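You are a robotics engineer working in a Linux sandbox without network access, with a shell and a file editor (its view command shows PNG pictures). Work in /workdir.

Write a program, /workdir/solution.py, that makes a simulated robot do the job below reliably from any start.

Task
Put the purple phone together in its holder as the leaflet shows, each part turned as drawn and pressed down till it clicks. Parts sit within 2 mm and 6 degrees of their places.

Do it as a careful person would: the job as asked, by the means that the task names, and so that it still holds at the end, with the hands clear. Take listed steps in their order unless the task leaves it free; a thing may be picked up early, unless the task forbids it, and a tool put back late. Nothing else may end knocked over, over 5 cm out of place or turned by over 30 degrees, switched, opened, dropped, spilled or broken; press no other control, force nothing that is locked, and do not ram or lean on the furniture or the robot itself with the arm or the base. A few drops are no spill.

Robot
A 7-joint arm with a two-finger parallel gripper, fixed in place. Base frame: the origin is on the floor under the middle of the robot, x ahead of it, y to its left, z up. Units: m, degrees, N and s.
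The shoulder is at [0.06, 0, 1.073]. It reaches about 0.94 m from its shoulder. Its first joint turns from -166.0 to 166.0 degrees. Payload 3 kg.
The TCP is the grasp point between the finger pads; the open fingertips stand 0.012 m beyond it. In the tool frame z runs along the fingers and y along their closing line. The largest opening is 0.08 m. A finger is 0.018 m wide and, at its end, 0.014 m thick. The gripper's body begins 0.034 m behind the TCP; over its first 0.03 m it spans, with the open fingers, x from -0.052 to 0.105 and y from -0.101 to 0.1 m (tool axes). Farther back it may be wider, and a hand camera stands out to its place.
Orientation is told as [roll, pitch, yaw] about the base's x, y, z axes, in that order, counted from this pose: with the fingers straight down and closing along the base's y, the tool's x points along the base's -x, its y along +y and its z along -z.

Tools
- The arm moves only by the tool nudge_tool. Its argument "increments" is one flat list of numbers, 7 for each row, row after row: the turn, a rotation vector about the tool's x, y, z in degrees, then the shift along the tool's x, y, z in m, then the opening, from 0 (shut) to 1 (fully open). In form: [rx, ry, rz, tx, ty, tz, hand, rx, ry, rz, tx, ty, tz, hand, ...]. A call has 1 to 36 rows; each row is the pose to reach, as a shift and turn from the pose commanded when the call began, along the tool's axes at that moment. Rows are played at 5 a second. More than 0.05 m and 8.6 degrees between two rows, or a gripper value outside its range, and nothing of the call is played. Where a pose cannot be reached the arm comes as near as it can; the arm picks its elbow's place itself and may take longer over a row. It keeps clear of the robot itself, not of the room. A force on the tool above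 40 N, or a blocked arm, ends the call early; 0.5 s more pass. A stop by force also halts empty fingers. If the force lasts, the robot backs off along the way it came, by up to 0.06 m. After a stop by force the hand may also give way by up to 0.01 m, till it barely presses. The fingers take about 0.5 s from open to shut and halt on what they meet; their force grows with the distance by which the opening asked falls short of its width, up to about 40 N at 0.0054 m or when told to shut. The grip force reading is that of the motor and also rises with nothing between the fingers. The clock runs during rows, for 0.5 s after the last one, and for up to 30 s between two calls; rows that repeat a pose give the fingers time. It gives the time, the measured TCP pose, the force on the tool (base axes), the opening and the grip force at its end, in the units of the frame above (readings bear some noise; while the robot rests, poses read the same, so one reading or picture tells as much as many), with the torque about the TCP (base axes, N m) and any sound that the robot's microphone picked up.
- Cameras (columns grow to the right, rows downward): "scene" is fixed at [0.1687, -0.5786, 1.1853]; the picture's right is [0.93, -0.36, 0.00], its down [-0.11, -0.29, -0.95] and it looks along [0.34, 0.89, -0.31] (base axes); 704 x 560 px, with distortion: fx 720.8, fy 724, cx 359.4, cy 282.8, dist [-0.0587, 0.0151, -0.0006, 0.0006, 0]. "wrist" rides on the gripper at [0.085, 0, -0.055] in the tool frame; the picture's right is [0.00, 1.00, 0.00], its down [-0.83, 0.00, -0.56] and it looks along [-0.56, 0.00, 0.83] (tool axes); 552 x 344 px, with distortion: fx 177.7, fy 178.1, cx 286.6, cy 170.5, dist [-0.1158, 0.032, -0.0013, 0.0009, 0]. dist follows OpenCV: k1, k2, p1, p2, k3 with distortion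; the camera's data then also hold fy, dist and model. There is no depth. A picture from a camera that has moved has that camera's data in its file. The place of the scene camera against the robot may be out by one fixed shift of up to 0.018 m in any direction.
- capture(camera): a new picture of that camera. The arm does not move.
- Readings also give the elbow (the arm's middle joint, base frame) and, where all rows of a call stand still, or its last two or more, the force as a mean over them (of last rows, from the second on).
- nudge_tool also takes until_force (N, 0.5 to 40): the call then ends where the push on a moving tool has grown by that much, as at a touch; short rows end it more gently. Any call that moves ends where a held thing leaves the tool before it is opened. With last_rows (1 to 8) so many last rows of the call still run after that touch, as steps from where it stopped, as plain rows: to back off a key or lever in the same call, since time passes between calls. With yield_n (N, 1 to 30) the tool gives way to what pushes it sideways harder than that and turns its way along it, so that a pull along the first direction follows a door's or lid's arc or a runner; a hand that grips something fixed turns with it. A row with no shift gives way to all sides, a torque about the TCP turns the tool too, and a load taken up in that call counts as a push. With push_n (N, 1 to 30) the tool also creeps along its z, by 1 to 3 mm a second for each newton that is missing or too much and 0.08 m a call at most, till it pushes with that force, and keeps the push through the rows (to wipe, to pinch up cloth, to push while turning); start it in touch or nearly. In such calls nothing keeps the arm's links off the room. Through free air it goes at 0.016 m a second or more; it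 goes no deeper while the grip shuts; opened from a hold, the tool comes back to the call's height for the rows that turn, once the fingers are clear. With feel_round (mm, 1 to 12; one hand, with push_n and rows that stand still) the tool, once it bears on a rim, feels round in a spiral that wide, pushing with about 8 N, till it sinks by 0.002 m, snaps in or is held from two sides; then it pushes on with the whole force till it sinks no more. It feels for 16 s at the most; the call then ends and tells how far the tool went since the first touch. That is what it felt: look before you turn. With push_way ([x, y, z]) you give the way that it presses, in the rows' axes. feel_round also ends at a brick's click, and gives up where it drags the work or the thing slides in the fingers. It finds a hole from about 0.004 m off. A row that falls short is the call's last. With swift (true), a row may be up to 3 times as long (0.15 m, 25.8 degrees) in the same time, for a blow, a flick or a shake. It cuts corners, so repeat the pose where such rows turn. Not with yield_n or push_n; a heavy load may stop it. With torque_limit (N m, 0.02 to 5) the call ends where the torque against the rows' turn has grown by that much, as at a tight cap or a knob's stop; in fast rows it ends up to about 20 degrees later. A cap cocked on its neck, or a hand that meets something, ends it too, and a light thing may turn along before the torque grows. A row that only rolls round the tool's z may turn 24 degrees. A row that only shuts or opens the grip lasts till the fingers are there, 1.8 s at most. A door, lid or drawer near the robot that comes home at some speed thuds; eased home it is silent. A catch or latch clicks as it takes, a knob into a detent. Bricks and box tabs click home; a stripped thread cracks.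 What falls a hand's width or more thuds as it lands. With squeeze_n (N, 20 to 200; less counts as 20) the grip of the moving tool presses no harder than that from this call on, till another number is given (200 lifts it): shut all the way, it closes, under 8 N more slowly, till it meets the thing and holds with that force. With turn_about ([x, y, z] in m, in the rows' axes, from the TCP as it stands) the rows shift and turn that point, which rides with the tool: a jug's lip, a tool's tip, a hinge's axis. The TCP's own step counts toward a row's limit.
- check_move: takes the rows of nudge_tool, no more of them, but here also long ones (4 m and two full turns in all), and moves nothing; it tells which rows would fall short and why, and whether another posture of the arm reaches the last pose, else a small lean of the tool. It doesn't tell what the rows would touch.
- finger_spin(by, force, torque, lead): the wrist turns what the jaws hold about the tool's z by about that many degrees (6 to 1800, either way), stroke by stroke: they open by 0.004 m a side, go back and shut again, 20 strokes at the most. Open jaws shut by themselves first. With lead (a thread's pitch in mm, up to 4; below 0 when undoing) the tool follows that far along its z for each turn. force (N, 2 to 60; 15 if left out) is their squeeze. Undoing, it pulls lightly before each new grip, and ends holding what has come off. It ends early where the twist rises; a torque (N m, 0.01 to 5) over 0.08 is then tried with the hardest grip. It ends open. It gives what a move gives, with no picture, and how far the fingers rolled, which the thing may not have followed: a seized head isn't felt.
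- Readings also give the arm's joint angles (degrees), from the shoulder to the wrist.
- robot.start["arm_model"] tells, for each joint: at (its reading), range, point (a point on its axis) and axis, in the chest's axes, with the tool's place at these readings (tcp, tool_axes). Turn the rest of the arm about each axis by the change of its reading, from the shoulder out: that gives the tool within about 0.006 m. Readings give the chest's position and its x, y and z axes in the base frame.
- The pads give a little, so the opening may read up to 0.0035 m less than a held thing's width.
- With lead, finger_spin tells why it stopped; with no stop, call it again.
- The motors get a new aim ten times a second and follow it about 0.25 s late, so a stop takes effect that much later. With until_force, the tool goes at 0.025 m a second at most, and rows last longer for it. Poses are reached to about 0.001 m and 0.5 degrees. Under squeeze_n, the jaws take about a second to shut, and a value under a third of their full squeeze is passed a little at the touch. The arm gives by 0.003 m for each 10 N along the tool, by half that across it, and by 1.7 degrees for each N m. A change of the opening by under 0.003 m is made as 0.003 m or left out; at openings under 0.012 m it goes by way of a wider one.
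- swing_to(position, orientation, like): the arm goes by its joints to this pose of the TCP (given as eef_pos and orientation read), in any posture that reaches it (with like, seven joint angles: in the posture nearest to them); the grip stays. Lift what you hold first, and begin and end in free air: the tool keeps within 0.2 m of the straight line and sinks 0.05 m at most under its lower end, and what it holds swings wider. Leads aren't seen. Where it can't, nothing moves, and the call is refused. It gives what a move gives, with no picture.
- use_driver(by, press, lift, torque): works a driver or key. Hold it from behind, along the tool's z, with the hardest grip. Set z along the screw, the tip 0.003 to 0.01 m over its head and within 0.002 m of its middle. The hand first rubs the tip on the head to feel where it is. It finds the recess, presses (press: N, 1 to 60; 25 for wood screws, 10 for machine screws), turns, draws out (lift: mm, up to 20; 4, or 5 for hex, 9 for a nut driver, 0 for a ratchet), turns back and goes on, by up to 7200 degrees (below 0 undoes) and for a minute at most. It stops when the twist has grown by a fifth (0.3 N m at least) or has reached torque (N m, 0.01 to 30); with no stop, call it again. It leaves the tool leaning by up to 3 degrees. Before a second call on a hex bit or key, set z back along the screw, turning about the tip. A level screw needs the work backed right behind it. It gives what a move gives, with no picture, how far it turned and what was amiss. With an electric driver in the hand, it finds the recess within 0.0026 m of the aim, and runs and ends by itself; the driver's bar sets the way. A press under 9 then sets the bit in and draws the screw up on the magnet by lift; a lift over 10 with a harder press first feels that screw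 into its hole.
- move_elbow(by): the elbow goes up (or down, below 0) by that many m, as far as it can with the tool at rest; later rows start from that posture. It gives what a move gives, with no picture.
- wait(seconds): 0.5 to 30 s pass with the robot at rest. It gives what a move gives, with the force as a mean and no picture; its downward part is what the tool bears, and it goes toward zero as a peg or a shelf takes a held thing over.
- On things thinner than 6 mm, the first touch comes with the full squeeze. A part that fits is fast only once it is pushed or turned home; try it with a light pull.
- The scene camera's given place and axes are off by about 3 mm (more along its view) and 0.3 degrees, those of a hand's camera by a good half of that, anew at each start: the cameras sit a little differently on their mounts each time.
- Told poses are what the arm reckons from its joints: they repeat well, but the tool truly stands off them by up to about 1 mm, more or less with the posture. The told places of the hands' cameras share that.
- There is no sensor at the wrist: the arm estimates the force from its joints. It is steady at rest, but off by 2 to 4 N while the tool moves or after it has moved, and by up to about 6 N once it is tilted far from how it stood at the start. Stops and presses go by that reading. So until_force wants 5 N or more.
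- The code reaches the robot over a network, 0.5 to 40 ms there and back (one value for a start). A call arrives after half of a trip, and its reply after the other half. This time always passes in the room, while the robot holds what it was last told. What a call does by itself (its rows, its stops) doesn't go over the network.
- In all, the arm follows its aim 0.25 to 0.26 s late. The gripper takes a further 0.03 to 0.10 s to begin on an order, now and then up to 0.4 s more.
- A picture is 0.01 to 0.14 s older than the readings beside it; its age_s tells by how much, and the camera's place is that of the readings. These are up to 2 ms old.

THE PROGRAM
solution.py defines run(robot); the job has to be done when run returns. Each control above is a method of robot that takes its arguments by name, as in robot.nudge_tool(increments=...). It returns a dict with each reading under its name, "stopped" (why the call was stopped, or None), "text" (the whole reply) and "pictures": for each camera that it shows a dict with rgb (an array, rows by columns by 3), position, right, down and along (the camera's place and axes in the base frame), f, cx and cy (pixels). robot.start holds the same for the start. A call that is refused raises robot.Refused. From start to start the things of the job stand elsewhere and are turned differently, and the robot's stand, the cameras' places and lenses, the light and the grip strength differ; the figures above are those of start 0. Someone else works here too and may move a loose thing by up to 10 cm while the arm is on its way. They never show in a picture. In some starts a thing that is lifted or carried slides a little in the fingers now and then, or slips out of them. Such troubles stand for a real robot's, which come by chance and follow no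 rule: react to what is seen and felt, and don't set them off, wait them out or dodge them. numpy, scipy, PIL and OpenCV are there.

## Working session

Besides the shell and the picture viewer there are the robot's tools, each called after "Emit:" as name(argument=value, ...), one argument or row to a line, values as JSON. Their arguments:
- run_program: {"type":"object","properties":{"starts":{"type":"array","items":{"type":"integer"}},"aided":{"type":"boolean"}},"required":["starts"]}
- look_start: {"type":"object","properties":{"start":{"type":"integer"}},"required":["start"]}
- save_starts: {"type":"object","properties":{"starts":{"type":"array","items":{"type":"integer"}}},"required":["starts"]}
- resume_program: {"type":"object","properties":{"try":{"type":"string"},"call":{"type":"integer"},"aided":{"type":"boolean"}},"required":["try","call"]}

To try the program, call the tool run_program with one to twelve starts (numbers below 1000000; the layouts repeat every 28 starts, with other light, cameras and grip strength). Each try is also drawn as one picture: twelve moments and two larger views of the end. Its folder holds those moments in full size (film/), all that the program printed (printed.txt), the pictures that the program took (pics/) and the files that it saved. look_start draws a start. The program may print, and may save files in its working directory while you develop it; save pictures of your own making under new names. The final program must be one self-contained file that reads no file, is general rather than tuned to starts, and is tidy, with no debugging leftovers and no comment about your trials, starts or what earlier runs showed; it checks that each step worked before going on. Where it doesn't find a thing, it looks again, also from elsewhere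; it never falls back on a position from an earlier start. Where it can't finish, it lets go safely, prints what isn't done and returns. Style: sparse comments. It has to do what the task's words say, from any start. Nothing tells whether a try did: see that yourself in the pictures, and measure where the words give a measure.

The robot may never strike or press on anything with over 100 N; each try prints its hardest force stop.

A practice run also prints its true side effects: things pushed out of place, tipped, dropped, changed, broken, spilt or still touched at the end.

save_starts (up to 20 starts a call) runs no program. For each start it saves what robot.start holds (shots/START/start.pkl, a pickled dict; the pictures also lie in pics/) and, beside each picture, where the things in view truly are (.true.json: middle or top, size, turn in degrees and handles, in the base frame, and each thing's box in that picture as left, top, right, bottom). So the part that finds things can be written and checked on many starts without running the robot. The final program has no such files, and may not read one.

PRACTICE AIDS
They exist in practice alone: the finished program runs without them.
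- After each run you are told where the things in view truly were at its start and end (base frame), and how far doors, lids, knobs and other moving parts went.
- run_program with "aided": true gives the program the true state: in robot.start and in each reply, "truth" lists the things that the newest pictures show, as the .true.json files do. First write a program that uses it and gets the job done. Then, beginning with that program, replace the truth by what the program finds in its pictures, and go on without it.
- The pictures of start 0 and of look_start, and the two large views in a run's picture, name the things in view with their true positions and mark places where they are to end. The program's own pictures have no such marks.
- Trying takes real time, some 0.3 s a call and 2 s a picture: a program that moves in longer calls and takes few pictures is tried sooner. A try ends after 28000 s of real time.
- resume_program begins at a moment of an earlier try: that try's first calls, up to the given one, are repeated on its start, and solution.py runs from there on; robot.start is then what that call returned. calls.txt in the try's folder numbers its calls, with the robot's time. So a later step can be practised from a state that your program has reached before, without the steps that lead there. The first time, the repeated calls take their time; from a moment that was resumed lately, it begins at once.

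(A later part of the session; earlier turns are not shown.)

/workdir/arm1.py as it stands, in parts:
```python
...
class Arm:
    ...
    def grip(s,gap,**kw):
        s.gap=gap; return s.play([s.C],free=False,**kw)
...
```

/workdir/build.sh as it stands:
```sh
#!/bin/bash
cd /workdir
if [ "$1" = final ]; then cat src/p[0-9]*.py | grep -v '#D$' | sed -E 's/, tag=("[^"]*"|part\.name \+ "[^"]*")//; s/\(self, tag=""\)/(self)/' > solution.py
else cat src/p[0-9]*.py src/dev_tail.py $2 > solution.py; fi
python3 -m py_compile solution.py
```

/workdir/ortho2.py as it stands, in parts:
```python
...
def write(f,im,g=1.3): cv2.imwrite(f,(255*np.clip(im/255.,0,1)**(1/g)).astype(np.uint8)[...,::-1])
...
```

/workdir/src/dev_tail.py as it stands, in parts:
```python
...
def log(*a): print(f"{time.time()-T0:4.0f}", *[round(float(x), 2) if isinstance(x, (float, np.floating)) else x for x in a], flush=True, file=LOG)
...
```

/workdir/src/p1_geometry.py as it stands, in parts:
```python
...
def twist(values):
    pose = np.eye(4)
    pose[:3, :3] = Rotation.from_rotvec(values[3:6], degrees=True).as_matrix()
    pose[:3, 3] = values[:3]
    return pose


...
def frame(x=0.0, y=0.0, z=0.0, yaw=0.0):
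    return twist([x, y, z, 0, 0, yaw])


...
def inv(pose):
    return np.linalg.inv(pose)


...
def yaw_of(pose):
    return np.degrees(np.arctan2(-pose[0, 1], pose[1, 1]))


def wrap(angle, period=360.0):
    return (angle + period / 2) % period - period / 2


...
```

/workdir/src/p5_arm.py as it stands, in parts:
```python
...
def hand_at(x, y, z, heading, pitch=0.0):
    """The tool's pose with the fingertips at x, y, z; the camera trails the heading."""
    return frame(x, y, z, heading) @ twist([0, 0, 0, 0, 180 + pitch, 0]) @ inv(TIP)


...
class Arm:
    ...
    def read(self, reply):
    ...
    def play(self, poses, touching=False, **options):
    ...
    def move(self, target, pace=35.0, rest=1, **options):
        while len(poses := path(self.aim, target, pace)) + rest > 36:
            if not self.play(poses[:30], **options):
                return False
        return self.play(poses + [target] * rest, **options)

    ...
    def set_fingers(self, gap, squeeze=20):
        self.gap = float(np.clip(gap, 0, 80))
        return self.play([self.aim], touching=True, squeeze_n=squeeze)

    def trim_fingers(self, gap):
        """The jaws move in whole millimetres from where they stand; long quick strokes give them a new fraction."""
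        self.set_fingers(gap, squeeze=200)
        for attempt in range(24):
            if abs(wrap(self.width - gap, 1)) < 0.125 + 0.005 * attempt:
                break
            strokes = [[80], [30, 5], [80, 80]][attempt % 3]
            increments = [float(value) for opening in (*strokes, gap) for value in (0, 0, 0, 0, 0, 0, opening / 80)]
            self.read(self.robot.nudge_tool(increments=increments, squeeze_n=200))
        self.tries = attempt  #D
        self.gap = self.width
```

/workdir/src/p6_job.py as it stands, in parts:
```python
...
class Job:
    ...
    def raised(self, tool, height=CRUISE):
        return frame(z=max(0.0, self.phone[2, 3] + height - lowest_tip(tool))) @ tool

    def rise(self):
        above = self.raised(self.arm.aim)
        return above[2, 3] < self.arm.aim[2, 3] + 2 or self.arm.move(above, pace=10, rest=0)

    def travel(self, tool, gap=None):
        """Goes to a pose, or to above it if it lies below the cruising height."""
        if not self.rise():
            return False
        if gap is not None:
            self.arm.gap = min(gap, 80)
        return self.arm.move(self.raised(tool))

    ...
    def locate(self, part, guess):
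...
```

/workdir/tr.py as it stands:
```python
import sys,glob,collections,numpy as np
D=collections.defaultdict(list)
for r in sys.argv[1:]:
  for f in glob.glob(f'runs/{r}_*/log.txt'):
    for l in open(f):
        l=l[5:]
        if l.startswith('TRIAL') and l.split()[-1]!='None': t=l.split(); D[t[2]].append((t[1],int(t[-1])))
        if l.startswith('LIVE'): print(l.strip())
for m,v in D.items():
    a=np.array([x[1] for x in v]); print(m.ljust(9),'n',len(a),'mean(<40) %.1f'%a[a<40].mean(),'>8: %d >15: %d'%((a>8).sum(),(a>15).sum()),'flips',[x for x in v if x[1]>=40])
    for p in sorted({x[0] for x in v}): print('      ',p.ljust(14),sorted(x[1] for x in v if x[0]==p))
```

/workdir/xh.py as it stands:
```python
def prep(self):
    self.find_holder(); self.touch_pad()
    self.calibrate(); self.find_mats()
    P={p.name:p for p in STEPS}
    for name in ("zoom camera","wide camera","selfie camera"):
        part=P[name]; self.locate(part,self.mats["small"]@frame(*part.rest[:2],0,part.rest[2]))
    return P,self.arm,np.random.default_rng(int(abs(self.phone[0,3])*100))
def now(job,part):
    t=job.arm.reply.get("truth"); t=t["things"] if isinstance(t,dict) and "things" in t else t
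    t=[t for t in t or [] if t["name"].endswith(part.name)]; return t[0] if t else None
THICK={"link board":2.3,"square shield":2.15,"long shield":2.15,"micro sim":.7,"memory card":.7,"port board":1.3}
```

```bash
cd /workdir && python3 tr.py 029; grep -h LOST runs/029*/log.txt | cut -c1-200; grep -h TRIAL runs/029_start3/log.txt | cut -c12- | awk 'NR%3==0'
```

```text
drag      n 174 mean(<40) 3.2 >8: 15 >15: 2 flips [('micro_sim', 85)]
       link_board     [0, 1, 1, 1, 1, 1, 2, 2, 3, 3, 3, 3, 4, 4, 4, 4, 5, 5, 5, 5, 6, 9, 9, 12]
       long_shield    [0, 0, 0, 0, 1, 1, 1, 1, 1, 1, 1, 1, 1, 2, 2, 2, 2, 2, 2, 2, 3, 3, 3, 4, 4, 4, 5, 5, 5, 6, 6, 7, 8, 8, 8, 8, 8, 9, 10, 10, 11, 12, 20]
       memory_card    [0, 0, 1, 1, 1, 1, 1, 1, 1, 1, 2, 2, 2, 2, 2, 2, 2, 2, 2, 2, 2, 2, 2, 2, 2, 3, 3, 4, 4, 8, 8, 8, 9, 9, 10, 15]
       micro_sim      [0, 0, 1, 1, 1, 1, 1, 1, 1, 1, 1, 1, 2, 2, 2, 2, 2, 2, 2, 2, 2, 2, 2, 2, 2, 2, 2, 2, 3, 4, 5, 5, 5, 6, 7, 8, 12, 85]
       square_shield  [0, 0, 0, 0, 0, 0, 0, 0, 1, 1, 1, 1, 1, 1, 1, 1, 1, 1, 1, 2, 2, 2, 2, 3, 3, 3, 3, 4, 4, 4, 5, 6, 6]
dragrun   n 87 mean(<40) 3.0 >8: 7 >15: 2 flips [('memory_card', 72)]
       link_board     [0, 0, 0, 1, 2, 3, 4, 5, 6, 6, 6, 6, 21]
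       long_shield    [0, 0, 1, 1, 1, 1, 1, 2, 2, 2, 3, 4, 4, 5, 5, 5, 6, 8, 8, 9, 11]
       memory_card    [0, 0, 1, 1, 1, 2, 2, 2, 2, 2, 2, 3, 3, 3, 5, 9, 12, 72]
       micro_sim      [0, 0, 1, 1, 1, 1, 1, 2, 2, 2, 2, 2, 3, 3, 3, 3, 6, 8, 9]
       square_shield  [0, 0, 0, 0, 0, 0, 0, 0, 1, 1, 1, 1, 2, 2, 2, 7]
  69 LOST link board {'name': 'link board', 'centre': [0.341, 0.405, 0.744], 'size': [0.015, 0.011, 0.002], 'yaw': 133.0, 'tilt': 0, 'foot_top_z': [0.743, 0.745]}
  78 LOST square shield {'name': 'square shield', 'centre': [0.355, 0.414, 0.753], 'size': [0.017, 0.019, 0.002], 'yaw': -28.0, 'tilt': 6, 'foot_top_z': [0.75, 0.755]}
 124 LOST long shield {'name': 'long shield', 'centre': [0.386, 0.384, 0.752], 'size': [0.03, 0.012, 0.002], 'yaw': -29.0, 'tilt': 31, 'foot_top_z': [0.743, 0.761]}
  67 LOST link board {'name': 'link board', 'centre': [0.479, 0.162, 0.744], 'size': [0.015, 0.011, 0.002], 'yaw': -95.0, 'tilt': 0, 'foot_top_z': [0.743, 0.745]}
 157 LOST long shield {'name': 'long shield', 'centre': [0.514, 0.117, 0.751], 'size': [0.03, 0.012, 0.002], 'yaw': -93.0, 'tilt': 28, 'foot_top_z': [0.743, 0.759]}
 187 LOST micro sim {'name': 'micro sim', 'centre': [0.504, 0.023, 0.743], 'size': [0.015, 0.012, 0.001], 'yaw': 42.0, 'tilt': 0, 'foot_top_z': [0.743, 0.744]}
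link_board drag g 1.3 lag 0.8 | w -1.0 F 19.1 tilt 5
square_shield dragrun g 1.2 lag 1.0 | w -0.9 F 19.5 tilt 1
square_shield dragrun g 1.2 lag 1.8 | w -0.8 F 17.9 tilt 0
square_shield dragrun g 0.9 lag -1.1 | w -0.9 F 19.0 tilt 2
square_shield dragrun g 1.2 lag 1.7 | w -0.9 F 18.5 tilt 0
square_shield dragrun g 0.9 lag 1.1 | w -0.9 F 20.0 tilt 2
square_shield dragrun g 1.2 lag 0.1 | w -0.8 F 18.2 tilt 1
square_shield dragrun g 1.2 lag 1.1 | w -0.9 F 18.1 tilt 0
square_shield dragrun g 1.2 lag -0.9 | w -0.9 F 18.2 tilt 1
long_shield dragrun g 1.1 lag 0.9 | w -0.9 F 19.0 tilt 4
long_shield dragrun g 1.1 lag -0.3 | w -0.9 F 18.1 tilt 1
long_shield dragrun g 0.9 lag 0.0 | w -0.9 F 17.5 tilt 2
long_shield dragrun g 1.1 lag 0.1 | w -0.9 F 18.0 tilt 1
long_shield dragrun g 1.0 lag -1.4 | w -0.9 F 18.2 tilt 2
long_shield dragrun g 1.0 lag 2.2 | w -1.1 F 17.6 tilt 8
long_shield dragrun g 1.1 lag 3.8 | w -0.9 F 22.2 tilt 9
micro_sim drag g 1.0 lag -0.1 | w -1.3 F 18.3 tilt 7
micro_sim drag g 1.0 lag 0.9 | w -0.9 F 17.4 tilt 0
micro_sim drag g 0.6 lag 0.8 | w -1.3 F 18.2 tilt 5
micro_sim drag g 1.0 lag -1.0 | w -0.9 F 20.3 tilt 3
memory_card drag g 1.3 lag 1.7 | w -1.0 F 19.1 tilt 1
memory_card drag g 1.0 lag -1.3 | w -1.4 F 19.5 tilt 9
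memory_card drag g 1.0 lag 1.8 | w -1.0 F 20.5 tilt 1
memory_card drag g 1.0 lag 0.0 | w -1.4 F 18.2 tilt 10
memory_card drag g 1.0 lag -1.3 | w -1.4 F 19.9 tilt 8
memory_card drag g 1.0 lag 1.2 | w -1.1 F 21.8 tilt 1
memory_card drag g 1.0 lag 1.1 | w -1.4 F 21.5 tilt 8
memory_card drag g 0.4 lag 18.0 | w -2.0 F 24.8 tilt 0
```

```bash
cd /workdir && python3 - <<'E'
s=open('src/p5_arm.py').read()
s=s[:s.index("    def trim_fingers")]+'''    def stroke(self, *gaps):
        increments = [float(value) for gap in gaps for value in (0, 0, 0, 0, 0, 0, gap / 80)]
        self.read(self.robot.nudge_tool(increments=increments, squeeze_n=200))
        self.gap = gaps[-1]
        return self.width - self.gap

    def trim_fingers(self, gap):
        """The jaws move in whole millimetres from where they stand; long quick strokes give them a new fraction."""
        for attempt, strokes in enumerate([[]] + [[80], [30, 5], [80, 80]] * 12):
            error = wrap(self.stroke(*strokes, gap + 3), 1)
            if abs(error) < 0.3 and abs(error + wrap(self.stroke(gap), 1)) / 2 < 0.08 + 0.003 * attempt:
                break
        self.tries = attempt  #D
        self.gap = self.width
'''
open('src/p5_arm.py','w').write(s)
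E
cat > x13.py <<'E'
def exp(self):
    P,arm,rng=prep(self)
    modes=["plain","roll","short"]; n0=rng.integers(3)
    LEN={"link board":11,"square shield":17,"long shield":30,"micro sim":15,"memory card":15}
    for name in ("link board","square shield","long shield","micro sim","memory card"):
        part=P[name]; w=part.width; rest=self.mats["small"]@frame(*part.rest[:2],0,part.rest[2]); pose=self.locate(part,rest); y0=now(self,part)["yaw"]; t=THICK[name]
        for k in range(18):
            mode=modes[n0%3]; n0+=1
            if t<1 and mode=="roll": mode="plain"
            t0=now(self,part)
            if not t0 or t0["tilt"]>3 or t0["centre"][2]<.7505: log("LOST",name,t0); break
            yaw=wrap(t0["yaw"]-y0); z,h=part.grip[2:]
            centre=pose@frame(yaw=yaw+h)
            off=9+LEN[name]/2-6 if mode=="short" else 0
            g=centre@hand_at(off,0,z,0)
            arm.move(self.raised(g,8),pace=10,rest=0) if k else self.travel(g)
            arm.trim_fingers(w+5.27); wt=arm.width
            arm.move(g,pace=10,rest=2)
            arm.stroke(wt-5); gp=arm.width-w
            if mode=="roll": arm.move(centre@frame(z=t/2)@twist([0,0,0,np.degrees(t/w),0,0])@frame(z=-t/2)@inv(centre)@g,rest=2)
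            if mode=="short":
                pv=centre@frame(off-6); turn=(-1 if yaw>0 else 1)*6
                arm.play([pv@frame(yaw=turn*s/3)@inv(pv)@g for s in (1,2,3)])
            arm.set_fingers(0,20)
            t1=now(self,part); hy=wrap(yaw_of(arm.pose)-yaw_of(g))
            log("TRIAL",name.replace(" ","_"),mode,"tries",arm.tries,"g %.1f lag %.1f"%(gp,abs(hy-wrap(t1["yaw"]-t0["yaw"]))),"| w %.1f F"%(arm.width-w),arm.reply["grip_force"],"tilt",t1["tilt"])
            if mode=="roll": arm.move(g,rest=1)
            arm.set_fingers(round(w)+5,200)
            if t1["tilt"]>40: break
        self.rise()
Job.run=exp
E
./build.sh dev "xh.py x13.py"
```

```text
(no output)
```

Emit:
run_program(
  starts=[3,13,2,7],
  aided=true,
)

```text
start 3: the program ran to its end; ended at 1295 s after 1014 calls; force stops 0; side effects: none; picture: runs/030_start3/film.png
truly, at the start (base frame, m): phone chassis middle [0.499, 0.538, 0.755], turned -88.0 degrees; logic board middle [0.593, 0.541, 0.753], turned -88.0 degrees; port board middle [0.621, 0.145, 0.753], turned -97.0 degrees; selfie camera middle [0.615, 0.092, 0.753], turned -97.0 degrees; ear speaker middle [0.609, 0.038, 0.753], turned -97.0 degrees; headphone module middle [0.603, -0.016, 0.753], turned -97.0 degrees; speaker block middle [0.572, 0.151, 0.754], turned -97.0 degrees; coin motor middle [0.565, 0.097, 0.753], turned -97.0 degrees; wide camera middle [0.559, 0.044, 0.753], turned -97.0 degrees; zoom camera middle [0.553, -0.01, 0.753], turned -97.0 degrees; square shield middle [0.52, 0.157, 0.752], turned -97.0 degrees; long shield middle [0.514, 0.103, 0.752], turned -97.0 degrees; micro sim middle [0.508, 0.05, 0.751], turned -97.0 degrees; memory card middle [0.502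, -0.004, 0.751], turned -97.0 degrees; link board middle [0.468, 0.163, 0.752], turned -97.0 degrees; pouch battery middle [0.68, 0.112, 0.753], turned -97.0 degrees
truly, at the end (base frame, m): phone chassis middle [0.499, 0.538, 0.755], turned -88.0 degrees; logic board middle [0.593, 0.541, 0.753], turned -88.0 degrees; port board middle [0.617, 0.149, 0.753], turned -96.0 degrees; selfie camera middle [0.612, 0.096, 0.753], turned -96.0 degrees; ear speaker middle [0.607, 0.042, 0.753], turned -96.0 degrees; headphone module middle [0.601, -0.012, 0.753], turned -96.0 degrees; speaker block middle [0.568, 0.154, 0.754], turned -96.0 degrees; wide camera middle [0.557, 0.048, 0.753], turned -96.0 degrees; zoom camera middle [0.551, -0.006, 0.753], turned -95.0 degrees; square shield middle [0.53, 0.121, 0.744], turned -95.0 degrees; long shield middle [0.522, 0.097, 0.744], turned -88.0 degrees; micro sim middle [0.413, -0.082, 0.74], turned 57.0 degrees; memory card middle [0.5, -0.005, 0.751], turned -93.0 degrees; link board middle [0.464, 0.165, 0.752], turned -96.0 degrees; pouch battery middle [0.676, 0.116, 0.753], turned -96.0 degrees; charging coil middle [0.665, 0.009, 0.752], turned -95.0 degrees

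start 13: the program ran to its end; ended at 1364 s after 980 calls; force stops 0; side effects: none; picture: runs/030_start13/film.png
truly, at the start (base frame, m): phone chassis middle [0.519, 0.583, 0.755], turned -96.0 degrees; logic board middle [0.612, 0.574, 0.753], turned -96.0 degrees; port board middle [0.669, 0.198, 0.753], turned -91.0 degrees; selfie camera middle [0.668, 0.144, 0.753], turned -91.0 degrees; ear speaker middle [0.667, 0.09, 0.753], turned -91.0 degrees; headphone module middle [0.666, 0.036, 0.753], turned -91.0 degrees; speaker block middle [0.619, 0.199, 0.754], turned -91.0 degrees; coin motor middle [0.618, 0.145, 0.753], turned -91.0 degrees; wide camera middle [0.617, 0.091, 0.753], turned -91.0 degrees; zoom camera middle [0.616, 0.037, 0.753], turned -91.0 degrees; square shield middle [0.567, 0.2, 0.752], turned -91.0 degrees; long shield middle [0.566, 0.146, 0.752], turned -91.0 degrees; micro sim middle [0.565, 0.092, 0.751], turned -91.0 degrees; memory card middle [0.564, 0.038, 0.751], turned -91.0 degrees; link board middle [0.515, 0.201, 0.752], turned -91.0 degrees; pouch battery middle [0.73, 0.17, 0.753], turned -91.0 degrees
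truly, at the end (base frame, m): phone chassis middle [0.519, 0.583, 0.755], turned -96.0 degrees; logic board middle [0.612, 0.574, 0.753], turned -96.0 degrees; port board middle [0.669, 0.2, 0.753], turned -91.0 degrees; selfie camera middle [0.668, 0.146, 0.753], turned -91.0 degrees; ear speaker middle [0.667, 0.092, 0.753], turned -91.0 degrees; headphone module middle [0.666, 0.038, 0.753], turned -91.0 degrees; wide camera middle [0.617, 0.092, 0.753], turned -90.0 degrees; zoom camera middle [0.616, 0.039, 0.753], turned -90.0 degrees; square shield middle [0.565, 0.191, 0.749], turned -98.0 degrees; long shield middle [0.549, 0.132, 0.748], turned -147.0 degrees; micro sim middle [0.566, 0.084, 0.748], turned -168.0 degrees; memory card middle [0.565, 0.037, 0.751], turned -87.0 degrees; link board middle [0.515, 0.188, 0.744], turned 89.0 degrees; pouch battery middle [0.73, 0.172, 0.753], turned -91.0 degrees; charging coil middle [0.729, 0.064, 0.752], turned -91.0 degrees; antenna cover middle [0.514, 0.148, 0.754], turned -1.0 degrees

start 2: the program ran to its end; ended at 968 s after 778 calls; force stops 0; side effects: none; picture: runs/030_start2/film.png
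truly, at the start (base frame, m): phone chassis middle [0.065, 0.657, 0.755], turned -36.0 degrees; logic board middle [0.12, 0.733, 0.753], turned -36.0 degrees; port board middle [0.42, 0.49, 0.753], turned -40.0 degrees; selfie camera middle [0.461, 0.456, 0.753], turned -40.0 degrees; ear speaker middle [0.503, 0.422, 0.753], turned -40.0 degrees; headphone module middle [0.545, 0.387, 0.753], turned -40.0 degrees; speaker block middle [0.388, 0.452, 0.754], turned -40.0 degrees; coin motor middle [0.43, 0.417, 0.753], turned -40.0 degrees; wide camera middle [0.471, 0.383, 0.753], turned -40.0 degrees; zoom camera middle [0.513, 0.349, 0.753], turned -40.0 degrees; square shield middle [0.355, 0.412, 0.752], turned -40.0 degrees; long shield middle [0.397, 0.377, 0.752], turned -40.0 degrees; micro sim middle [0.438, 0.343, 0.751], turned -40.0 degrees; memory card middle [0.48, 0.309, 0.751], turned -40.0 degrees; link board middle [0.322, 0.372, 0.752], turned -40.0 degrees; pouch battery middle [0.48, 0.521, 0.753], turned -40.0 degrees
truly, at the end (base frame, m): phone chassis middle [0.065, 0.657, 0.755], turned -36.0 degrees; logic board middle [0.12, 0.733, 0.753], turned -36.0 degrees; selfie camera middle [0.463, 0.454, 0.753], turned -39.0 degrees; ear speaker middle [0.506, 0.42, 0.753], turned -39.0 degrees; headphone module middle [0.548, 0.386, 0.753], turned -39.0 degrees; speaker block middle [0.39, 0.449, 0.754], turned -39.0 degrees; coin motor middle [0.432, 0.415, 0.753], turned -39.0 degrees; wide camera middle [0.474, 0.381, 0.753], turned -39.0 degrees; zoom camera middle [0.516, 0.347, 0.753], turned -39.0 degrees; square shield middle [0.36, 0.406, 0.752], turned -43.0 degrees; long shield middle [0.426, 0.365, 0.744], turned -33.0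 degrees; micro sim middle [0.444, 0.339, 0.751], turned -41.0 degrees; memory card middle [0.511, 0.275, 0.74], turned -125.0 degrees; link board middle [0.318, 0.369, 0.75], turned -36.0 degrees; pouch battery middle [0.481, 0.519, 0.753], turned -39.0 degrees; charging coil middle [0.565, 0.451, 0.752], turned -39.0 degrees

start 7: the program ran to its end; ended at 1669 s after 1250 calls; force stops 0; side effects: none; picture: runs/030_start7/film.png
truly, at the start (base frame, m): phone chassis middle [0.062, 0.706, 0.755], turned -50.0 degrees; logic board middle [0.134, 0.766, 0.753], turned -50.0 degrees; port board middle [0.439, 0.504, 0.753], turned -47.0 degrees; selfie camera middle [0.476, 0.464, 0.753], turned -47.0 degrees; ear speaker middle [0.513, 0.424, 0.753], turned -47.0 degrees; headphone module middle [0.549, 0.385, 0.753], turned -47.0 degrees; speaker block middle [0.403, 0.47, 0.754], turned -47.0 degrees; coin motor middle [0.439, 0.43, 0.753], turned -47.0 degrees; wide camera middle [0.476, 0.39, 0.753], turned -47.0 degrees; zoom camera middle [0.513, 0.351, 0.753], turned -47.0 degrees; square shield middle [0.364, 0.434, 0.752], turned -47.0 degrees; long shield middle [0.401, 0.395, 0.752], turned -47.0 degrees; micro sim middle [0.438, 0.355, 0.751], turned -47.0 degrees; memory card middle [0.474, 0.315, 0.751], turned -47.0 degrees; link board middle [0.326, 0.399, 0.752], turned -47.0 degrees; pouch battery middle [0.503, 0.526, 0.753], turned -47.0 degrees
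truly, at the end (base frame, m): phone chassis middle [0.062, 0.706, 0.755], turned -50.0 degrees; port board middle [0.435, 0.506, 0.753], turned -47.0 degrees; selfie camera middle [0.472, 0.467, 0.753], turned -47.0 degrees; ear speaker middle [0.508, 0.428, 0.753], turned -47.0 degrees; headphone module middle [0.545, 0.389, 0.753], turned -47.0 degrees; wide camera middle [0.471, 0.394, 0.753], turned -47.0 degrees; zoom camera middle [0.509, 0.355, 0.753], turned -47.0 degrees; square shield middle [0.367, 0.43, 0.75], turned -32.0 degrees; long shield middle [0.397, 0.394, 0.752], turned -47.0 degrees; micro sim middle [0.436, 0.355, 0.751], turned -55.0 degrees; memory card middle [0.476, 0.313, 0.749], turned -108.0 degrees; link board middle [0.333, 0.386, 0.744], turned -66.0 degrees; pouch battery middle [0.499, 0.529, 0.753], turned -47.0 degrees; charging coil middle [0.572, 0.45, 0.752], turned -48.0 degrees; antenna cover middle [0.362, 0.359, 0.754], turned 42.0 degrees; camera bezel middle [0.397, 0.322, 0.752], turned 42.0 degrees
```

```bash
cd /workdir && python3 tr.py 030; grep -h LOST runs/030*/log.txt | cut -c1-150; grep -h TRIAL runs/030_start{3,7}/log.txt | cut -c12- | awk 'NR%5==0'
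```

```text
plain     n 104 mean(<40) 3.0 >8: 10 >15: 1 flips [('long_shield', 57)]
       link_board     [0, 0, 0, 0, 5, 5, 6, 6, 7, 8, 8, 10]
       long_shield    [0, 0, 0, 4, 5, 9, 9, 57]
       memory_card    [0, 0, 0, 0, 0, 0, 0, 0, 1, 1, 1, 1, 1, 1, 1, 1, 1, 1, 1, 1, 1, 1, 2, 3, 5, 7, 7, 7, 8, 8, 9, 9, 9, 9, 11, 11]
       micro_sim      [0, 0, 0, 0, 0, 0, 0, 0, 0, 0, 0, 0, 0, 0, 1, 1, 1, 1, 1, 1, 2, 2, 2, 4, 5, 5, 7, 7, 8]
       square_shield  [0, 0, 0, 0, 1, 1, 3, 4, 4, 4, 4, 5, 5, 5, 5, 5, 5, 6, 6]
roll      n 39 mean(<40) 2.1 >8: 8 >15: 4 flips [('link_board', 99), ('link_board', 80), ('long_shield', 80), ('link_board', 81)]
       link_board     [0, 0, 0, 0, 1, 1, 3, 9, 10, 80, 81, 99]
       long_shield    [0, 0, 0, 0, 0, 1, 2, 80]
       square_shield  [0, 0, 0, 0, 0, 0, 0, 0, 1, 1, 1, 1, 2, 3, 4, 5, 8, 9, 10]
short     n 75 mean(<40) 2.6 >8: 10 >15: 7 flips [('square_shield', 41), ('micro_sim', 52), ('square_shield', 43), ('memory_card', 54)]
       link_board     [0, 0, 0, 0, 0, 1, 1, 2, 4, 5]
       long_shield    [0, 0, 1, 3, 3, 8, 11, 16]
       memory_card    [0, 0, 0, 0, 0, 0, 0, 1, 1, 2, 5, 5, 5, 5, 7, 9, 12, 18, 54]
       micro_sim      [0, 0, 0, 0, 0, 1, 1, 1, 1, 2, 2, 4, 6, 6, 22, 52]
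       square_shield  [0, 0, 0, 0, 0, 0, 0, 0, 0, 0, 0, 1, 1, 1, 1, 1, 2, 2, 2, 5, 41, 43]
 237 LOST long shield {'name': 'long shield', 'centre': [0.548, 0.132, 0.748], 'size': [0.03, 0.012, 0.002], 'yaw': -146.0, 'tilt': 16, 'foot_top_z': 
 240 LOST long shield {'name': 'long shield', 'centre': [0.426, 0.365, 0.744], 'size': [0.03, 0.012, 0.002], 'yaw': -33.0, 'tilt': 0, 'foot_top_z': [0
 344 LOST memory card {'name': 'memory card', 'centre': [0.511, 0.275, 0.74], 'size': [0.015, 0.011, 0.001], 'yaw': -125.0, 'tilt': 0, 'foot_top_z': [
 294 LOST square shield {'name': 'square shield', 'centre': [0.533, 0.117, 0.744], 'size': [0.017, 0.019, 0.002], 'yaw': -97.0, 'tilt': 0, 'foot_top_z
 355 LOST micro sim {'name': 'micro sim', 'centre': [0.413, -0.082, 0.74], 'size': [0.015, 0.012, 0.001], 'yaw': 57.0, 'tilt': 0, 'foot_top_z': [0.74,
link_board plain tries 1 g 0.3 lag 1.0 | w -1.1 F 18.6 tilt 8
link_board short tries 6 g 0.3 lag 3.2 | w -0.8 F 17.7 tilt 0
link_board roll tries 3 g 0.3 lag 0.9 | w -1.3 F 18.7 tilt 10
square_shield plain tries 0 g 0.2 lag 0.2 | w -0.9 F 18.7 tilt 4
square_shield short tries 1 g 0.2 lag 5.1 | w -0.8 F 16.6 tilt 0
square_shield roll tries 2 g 0.2 lag 0.3 | w -1.5 F 17.8 tilt 10
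long_shield roll tries 5 g 0.3 lag 1.0 | w -1.1 F 19.2 tilt 0
long_shield plain tries 0 g 1.0 lag 0.6 | w -0.4 F 16.3 tilt 0
memory_card plain tries 4 g 0.3 lag 0.3 | w -1.1 F 20.5 tilt 1
memory_card short tries 8 g 0.3 lag 6.9 | w -1.0 F 18.9 tilt 0
memory_card plain tries 5 g 0.3 lag 1.1 | w -1.4 F 22.6 tilt 7
memory_card plain tries 0 g 0.3 lag 0.0 | w -1.1 F 21.1 tilt 1
square_shield roll tries 2 g 0.2 lag 0.9 | w -1.0 F 20.4 tilt 3
square_shield plain tries 8 g 0.2 lag 0.7 | w -1.0 F 21.0 tilt 5
square_shield short tries 8 g 0.2 lag 5.9 | w -1.0 F 16.7 tilt 1
long_shield roll tries 6 g 0.4 lag 0.1 | w -1.2 F 17.8 tilt 0
micro_sim plain tries 5 g 0.4 lag 0.0 | w -1.2 F 21.1 tilt 0
micro_sim short tries 10 g 0.4 lag 2.6 | w -0.8 F 17.2 tilt 0
micro_sim plain tries 2 g 0.4 lag 1.1 | w -1.6 F 21.7 tilt 7
micro_sim plain tries 1 g 0.4 lag 0.3 | w -0.8 F 17.8 tilt 1
memory_card short tries 8 g 0.2 lag 3.1 | w -1.4 F 24.8 tilt 9
memory_card plain tries 27 g 0.2 lag 0.7 | w -1.0 F 21.2 tilt 1
```

```bash
cd /workdir; cat build.sh; cat src/p1_geometry.py src/p3_parts.py
```

```text
#!/bin/bash
cd /workdir
if [ "$1" = final ]; then cat src/p[0-9]*.py | grep -v '#D$' | sed -E 's/, tag=("[^"]*"|part\.name \+ "[^"]*")//; s/\(self, tag=""\)/(self)/' > solution.py
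else cat src/p[0-9]*.py src/dev_tail.py $2 > solution.py; fi
python3 -m py_compile solution.py
"""Puts the purple phone together in its holder. Lengths are in mm, angles in degrees, poses are 4x4 matrices."""
from dataclasses import dataclass

import cv2
import numpy as np
from scipy.spatial.transform import Rotation


# ---------------------------------------------------------------- geometry

def twist(values):
    pose = np.eye(4)
    pose[:3, :3] = Rotation.from_rotvec(values[3:6], degrees=True).as_matrix()
    pose[:3, 3] = values[:3]
    return pose


def untwist(pose):
    return np.r_[pose[:3, 3], Rotation.from_matrix(pose[:3, :3]).as_rotvec(degrees=True)]


def frame(x=0.0, y=0.0, z=0.0, yaw=0.0):
    return twist([x, y, z, 0, 0, yaw])


def at_height(pose, z):
    return frame(z=z - pose[2, 3]) @ pose


def inv(pose):
    return np.linalg.inv(pose)


def apply(pose, points):
    return np.asarray(points, float) @ pose[:3, :3].T + pose[:3, 3]


def yaw_of(pose):
    return np.degrees(np.arctan2(-pose[0, 1], pose[1, 1]))


def wrap(angle, period=360.0):
    return (angle + period / 2) % period - period / 2


def apart(a, b):
    return np.hypot(*(a[:2, 3] - b[:2, 3]))


PALETTE = dict(
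    silver=(94, 93, 84), yellow=(153, 121, 19), black=(28, 28, 27), pink=(122, 81, 63), grey=(46, 47, 41),
    green=(21, 65, 38), gold=(120, 95, 40), steel=(81, 82, 79), teal=(16, 46, 54), chip=(30, 31, 30),
    tin=(63, 71, 70), white=(149, 148, 140), orange=(143, 81, 21), blue=(40, 64, 92), lens=(29, 30, 29),
    glass=(36, 37, 38), red=(127, 39, 35), copper=(89, 60, 37), brass=(105, 84, 51), navy=(37, 37, 44),
    purple=(52, 34, 68), lilac=(82, 68, 92), slate=(33, 37, 41), mat=(1, 85, 120), table=(105, 121, 105))


@dataclass(frozen=True)
class Part:
    """The phone's frame has its origin on the holder's pad and the holder's arrow at -x; a part's lies on its foot."""

    name: str
    mat: str
    rest: tuple     # x, y and turn of its labelled post on the mat
    seat: tuple     # x, y and z in the phone, once it is home
    grip: tuple     # x, y and z of the fingertips in the part's frame, and the hand's heading
    width: float    # between the fingers
    floor: float    # z in the phone above which the fingertips clear its neighbours
    press: tuple    # x, y and z in the phone of the spot to press, once it is home

    @property
    def shape(self):
        return SHAPES[self.name]


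STEPS = [
    Part("chassis", "large", (0, -94, 0), (0, 0, 0), (0, 0, -1.5, 180), 66, -5, (9, 8.85, 2.4)),
    Part("port board", "small", (-81, 46, 0), (57.5, -14.8, 2.3), (2.5, 0, -1.5, 180), 25.5, 4.6, (60, -14.7, 6.6)),
    Part("logic board", "large", (0, 0, 0), (-4, 0, 2.4), (2, -21, -1.3, 180), 16, 4.6, (-8, -21, 5.3)),
    Part("headphone module", "small", (81, 46, 0), (-61.5, 15.75, 2.4), (0, 0, 0.8, 90), 10, 5.9, (-61.5, 17, 6.5)),
    Part("ear speaker", "small", (27, 46, 0), (-61.5, 0, 2.4), (0, 0, 0.8, 90), 8, 5.9, (-61.5, 0, 6.5)),
    Part("selfie camera", "small", (-27, 46, 0), (-61.5, -16, 2.4), (0, 0, -0.2, 90), 9, 5.9, (-61.5, -18, 6.7)),
    Part("coin motor", "small", (-27, -4, 0), (57.5, 23.6, 2.3), (2.5, 0, 0.8, 180), 9, 5.3, (60, 24, 6.3)),
    Part("speaker block", "small", (-81, -4, 0), (57.9, 8.3, 2.4), (2, 0, 1.8, 180), 16, 7.2, (60, 8.3, 7.6)),
    Part("square shield", "small", (-81, -56, 0), (-43, 17, 4.5), (0, 0, -0.9, 180), 19, 5.9, (-43, 18, 6.6)),
    Part("zoom camera", "small", (81, -4, 0), (-43, -3, 4.5), (0, 0, 0, 180), 10, 7.2, (-43, -3, 8.6)),
    Part("wide camera", "small", (27, -4, 0), (-43, -19, 4.5), (0, -3, 0, 90), 12, 7.2, (-43, -21, 8.4)),
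    Part("memory card", "small", (81, -56, 0), (30, -21, 5.3), (-3.5, 0, -1.9, 180), 11, 6.9, (30, -27, 6.4)),
    Part("micro sim", "small", (27, -56, 0), (11.5, -21, 5.3), (0, 0, -1.9, 180), 12, 6.9, (11.5, -21, 6.4)),
    Part("long shield", "small", (-27, -56, 0), (-15, -21, 4), (6, 0, -0.9, 180), 12, 5.9, (-15, -27, 6.5)),
    Part("link board", "small", (-81, -108, 0), (48.5, -21, 3.9), (0, -3, -0.9, 90), 15, 7, (52, -24, 6.2)),
    Part("pouch battery", "small", (-54, 108, 0), (9, 8.85, 2.5), (0, 0, 0.8, 180), 37.6, 7.1, (9, 8.85, 6.8)),
    Part("antenna cover", "small", (-27, -108, -90), (-61.5, 0, 2.4), (0, 0, 3.2, 180), 50, 4.6, (-61.5, 0, 8)),
    Part("charging coil", "small", (54, 108, 0), (9, 8.85, 7), (0, 0, -1.9, 180), 37.6, 7.4, (9, 8.85, 7.9)),
    Part("back shell", "large", (0, 96, 0), (0, 0, 4.3), (0, 0, 0.5, 180), 66, -5, (0, 0, 9.5)),
    Part("camera bezel", "small", (27, -108, 90), (-43, -11, 9.5), (0, 0, -0.9, 90), 17, 10.5, (-43, -11, 11.6)),
]
MATS = {"small": slab(222, 288, 7, -8, "mat", foot=-11), "large": slab(178, 288, 7, -8, "mat", foot=-11)}
POST_TOP = -2.8
BENCH_GUESS = 754.0


def shifted(shape, x, y, turn=0, z=0):
    """A shape moved by x, y, z after a turn by a multiple of 90 degrees."""
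    pose, across = frame(x, y, 0, turn), round(turn / 90) % 2
    return [(*apply(pose, [cx, cy, 0])[:2], *((b, a) if across else (a, b)), radius, foot + z, top + z, colour)
            for cx, cy, a, b, radius, foot, top, colour in shape]


def laid_mat(name, parts):
    return [MATS[name]] + [layer for part in parts if part.mat == name for layer in shifted(part.shape, *part.rest)]


KIT = [*shifted([MATS["small"]], 235, -35), *shifted([MATS["large"]], -228, -35), *HOLDER]
```

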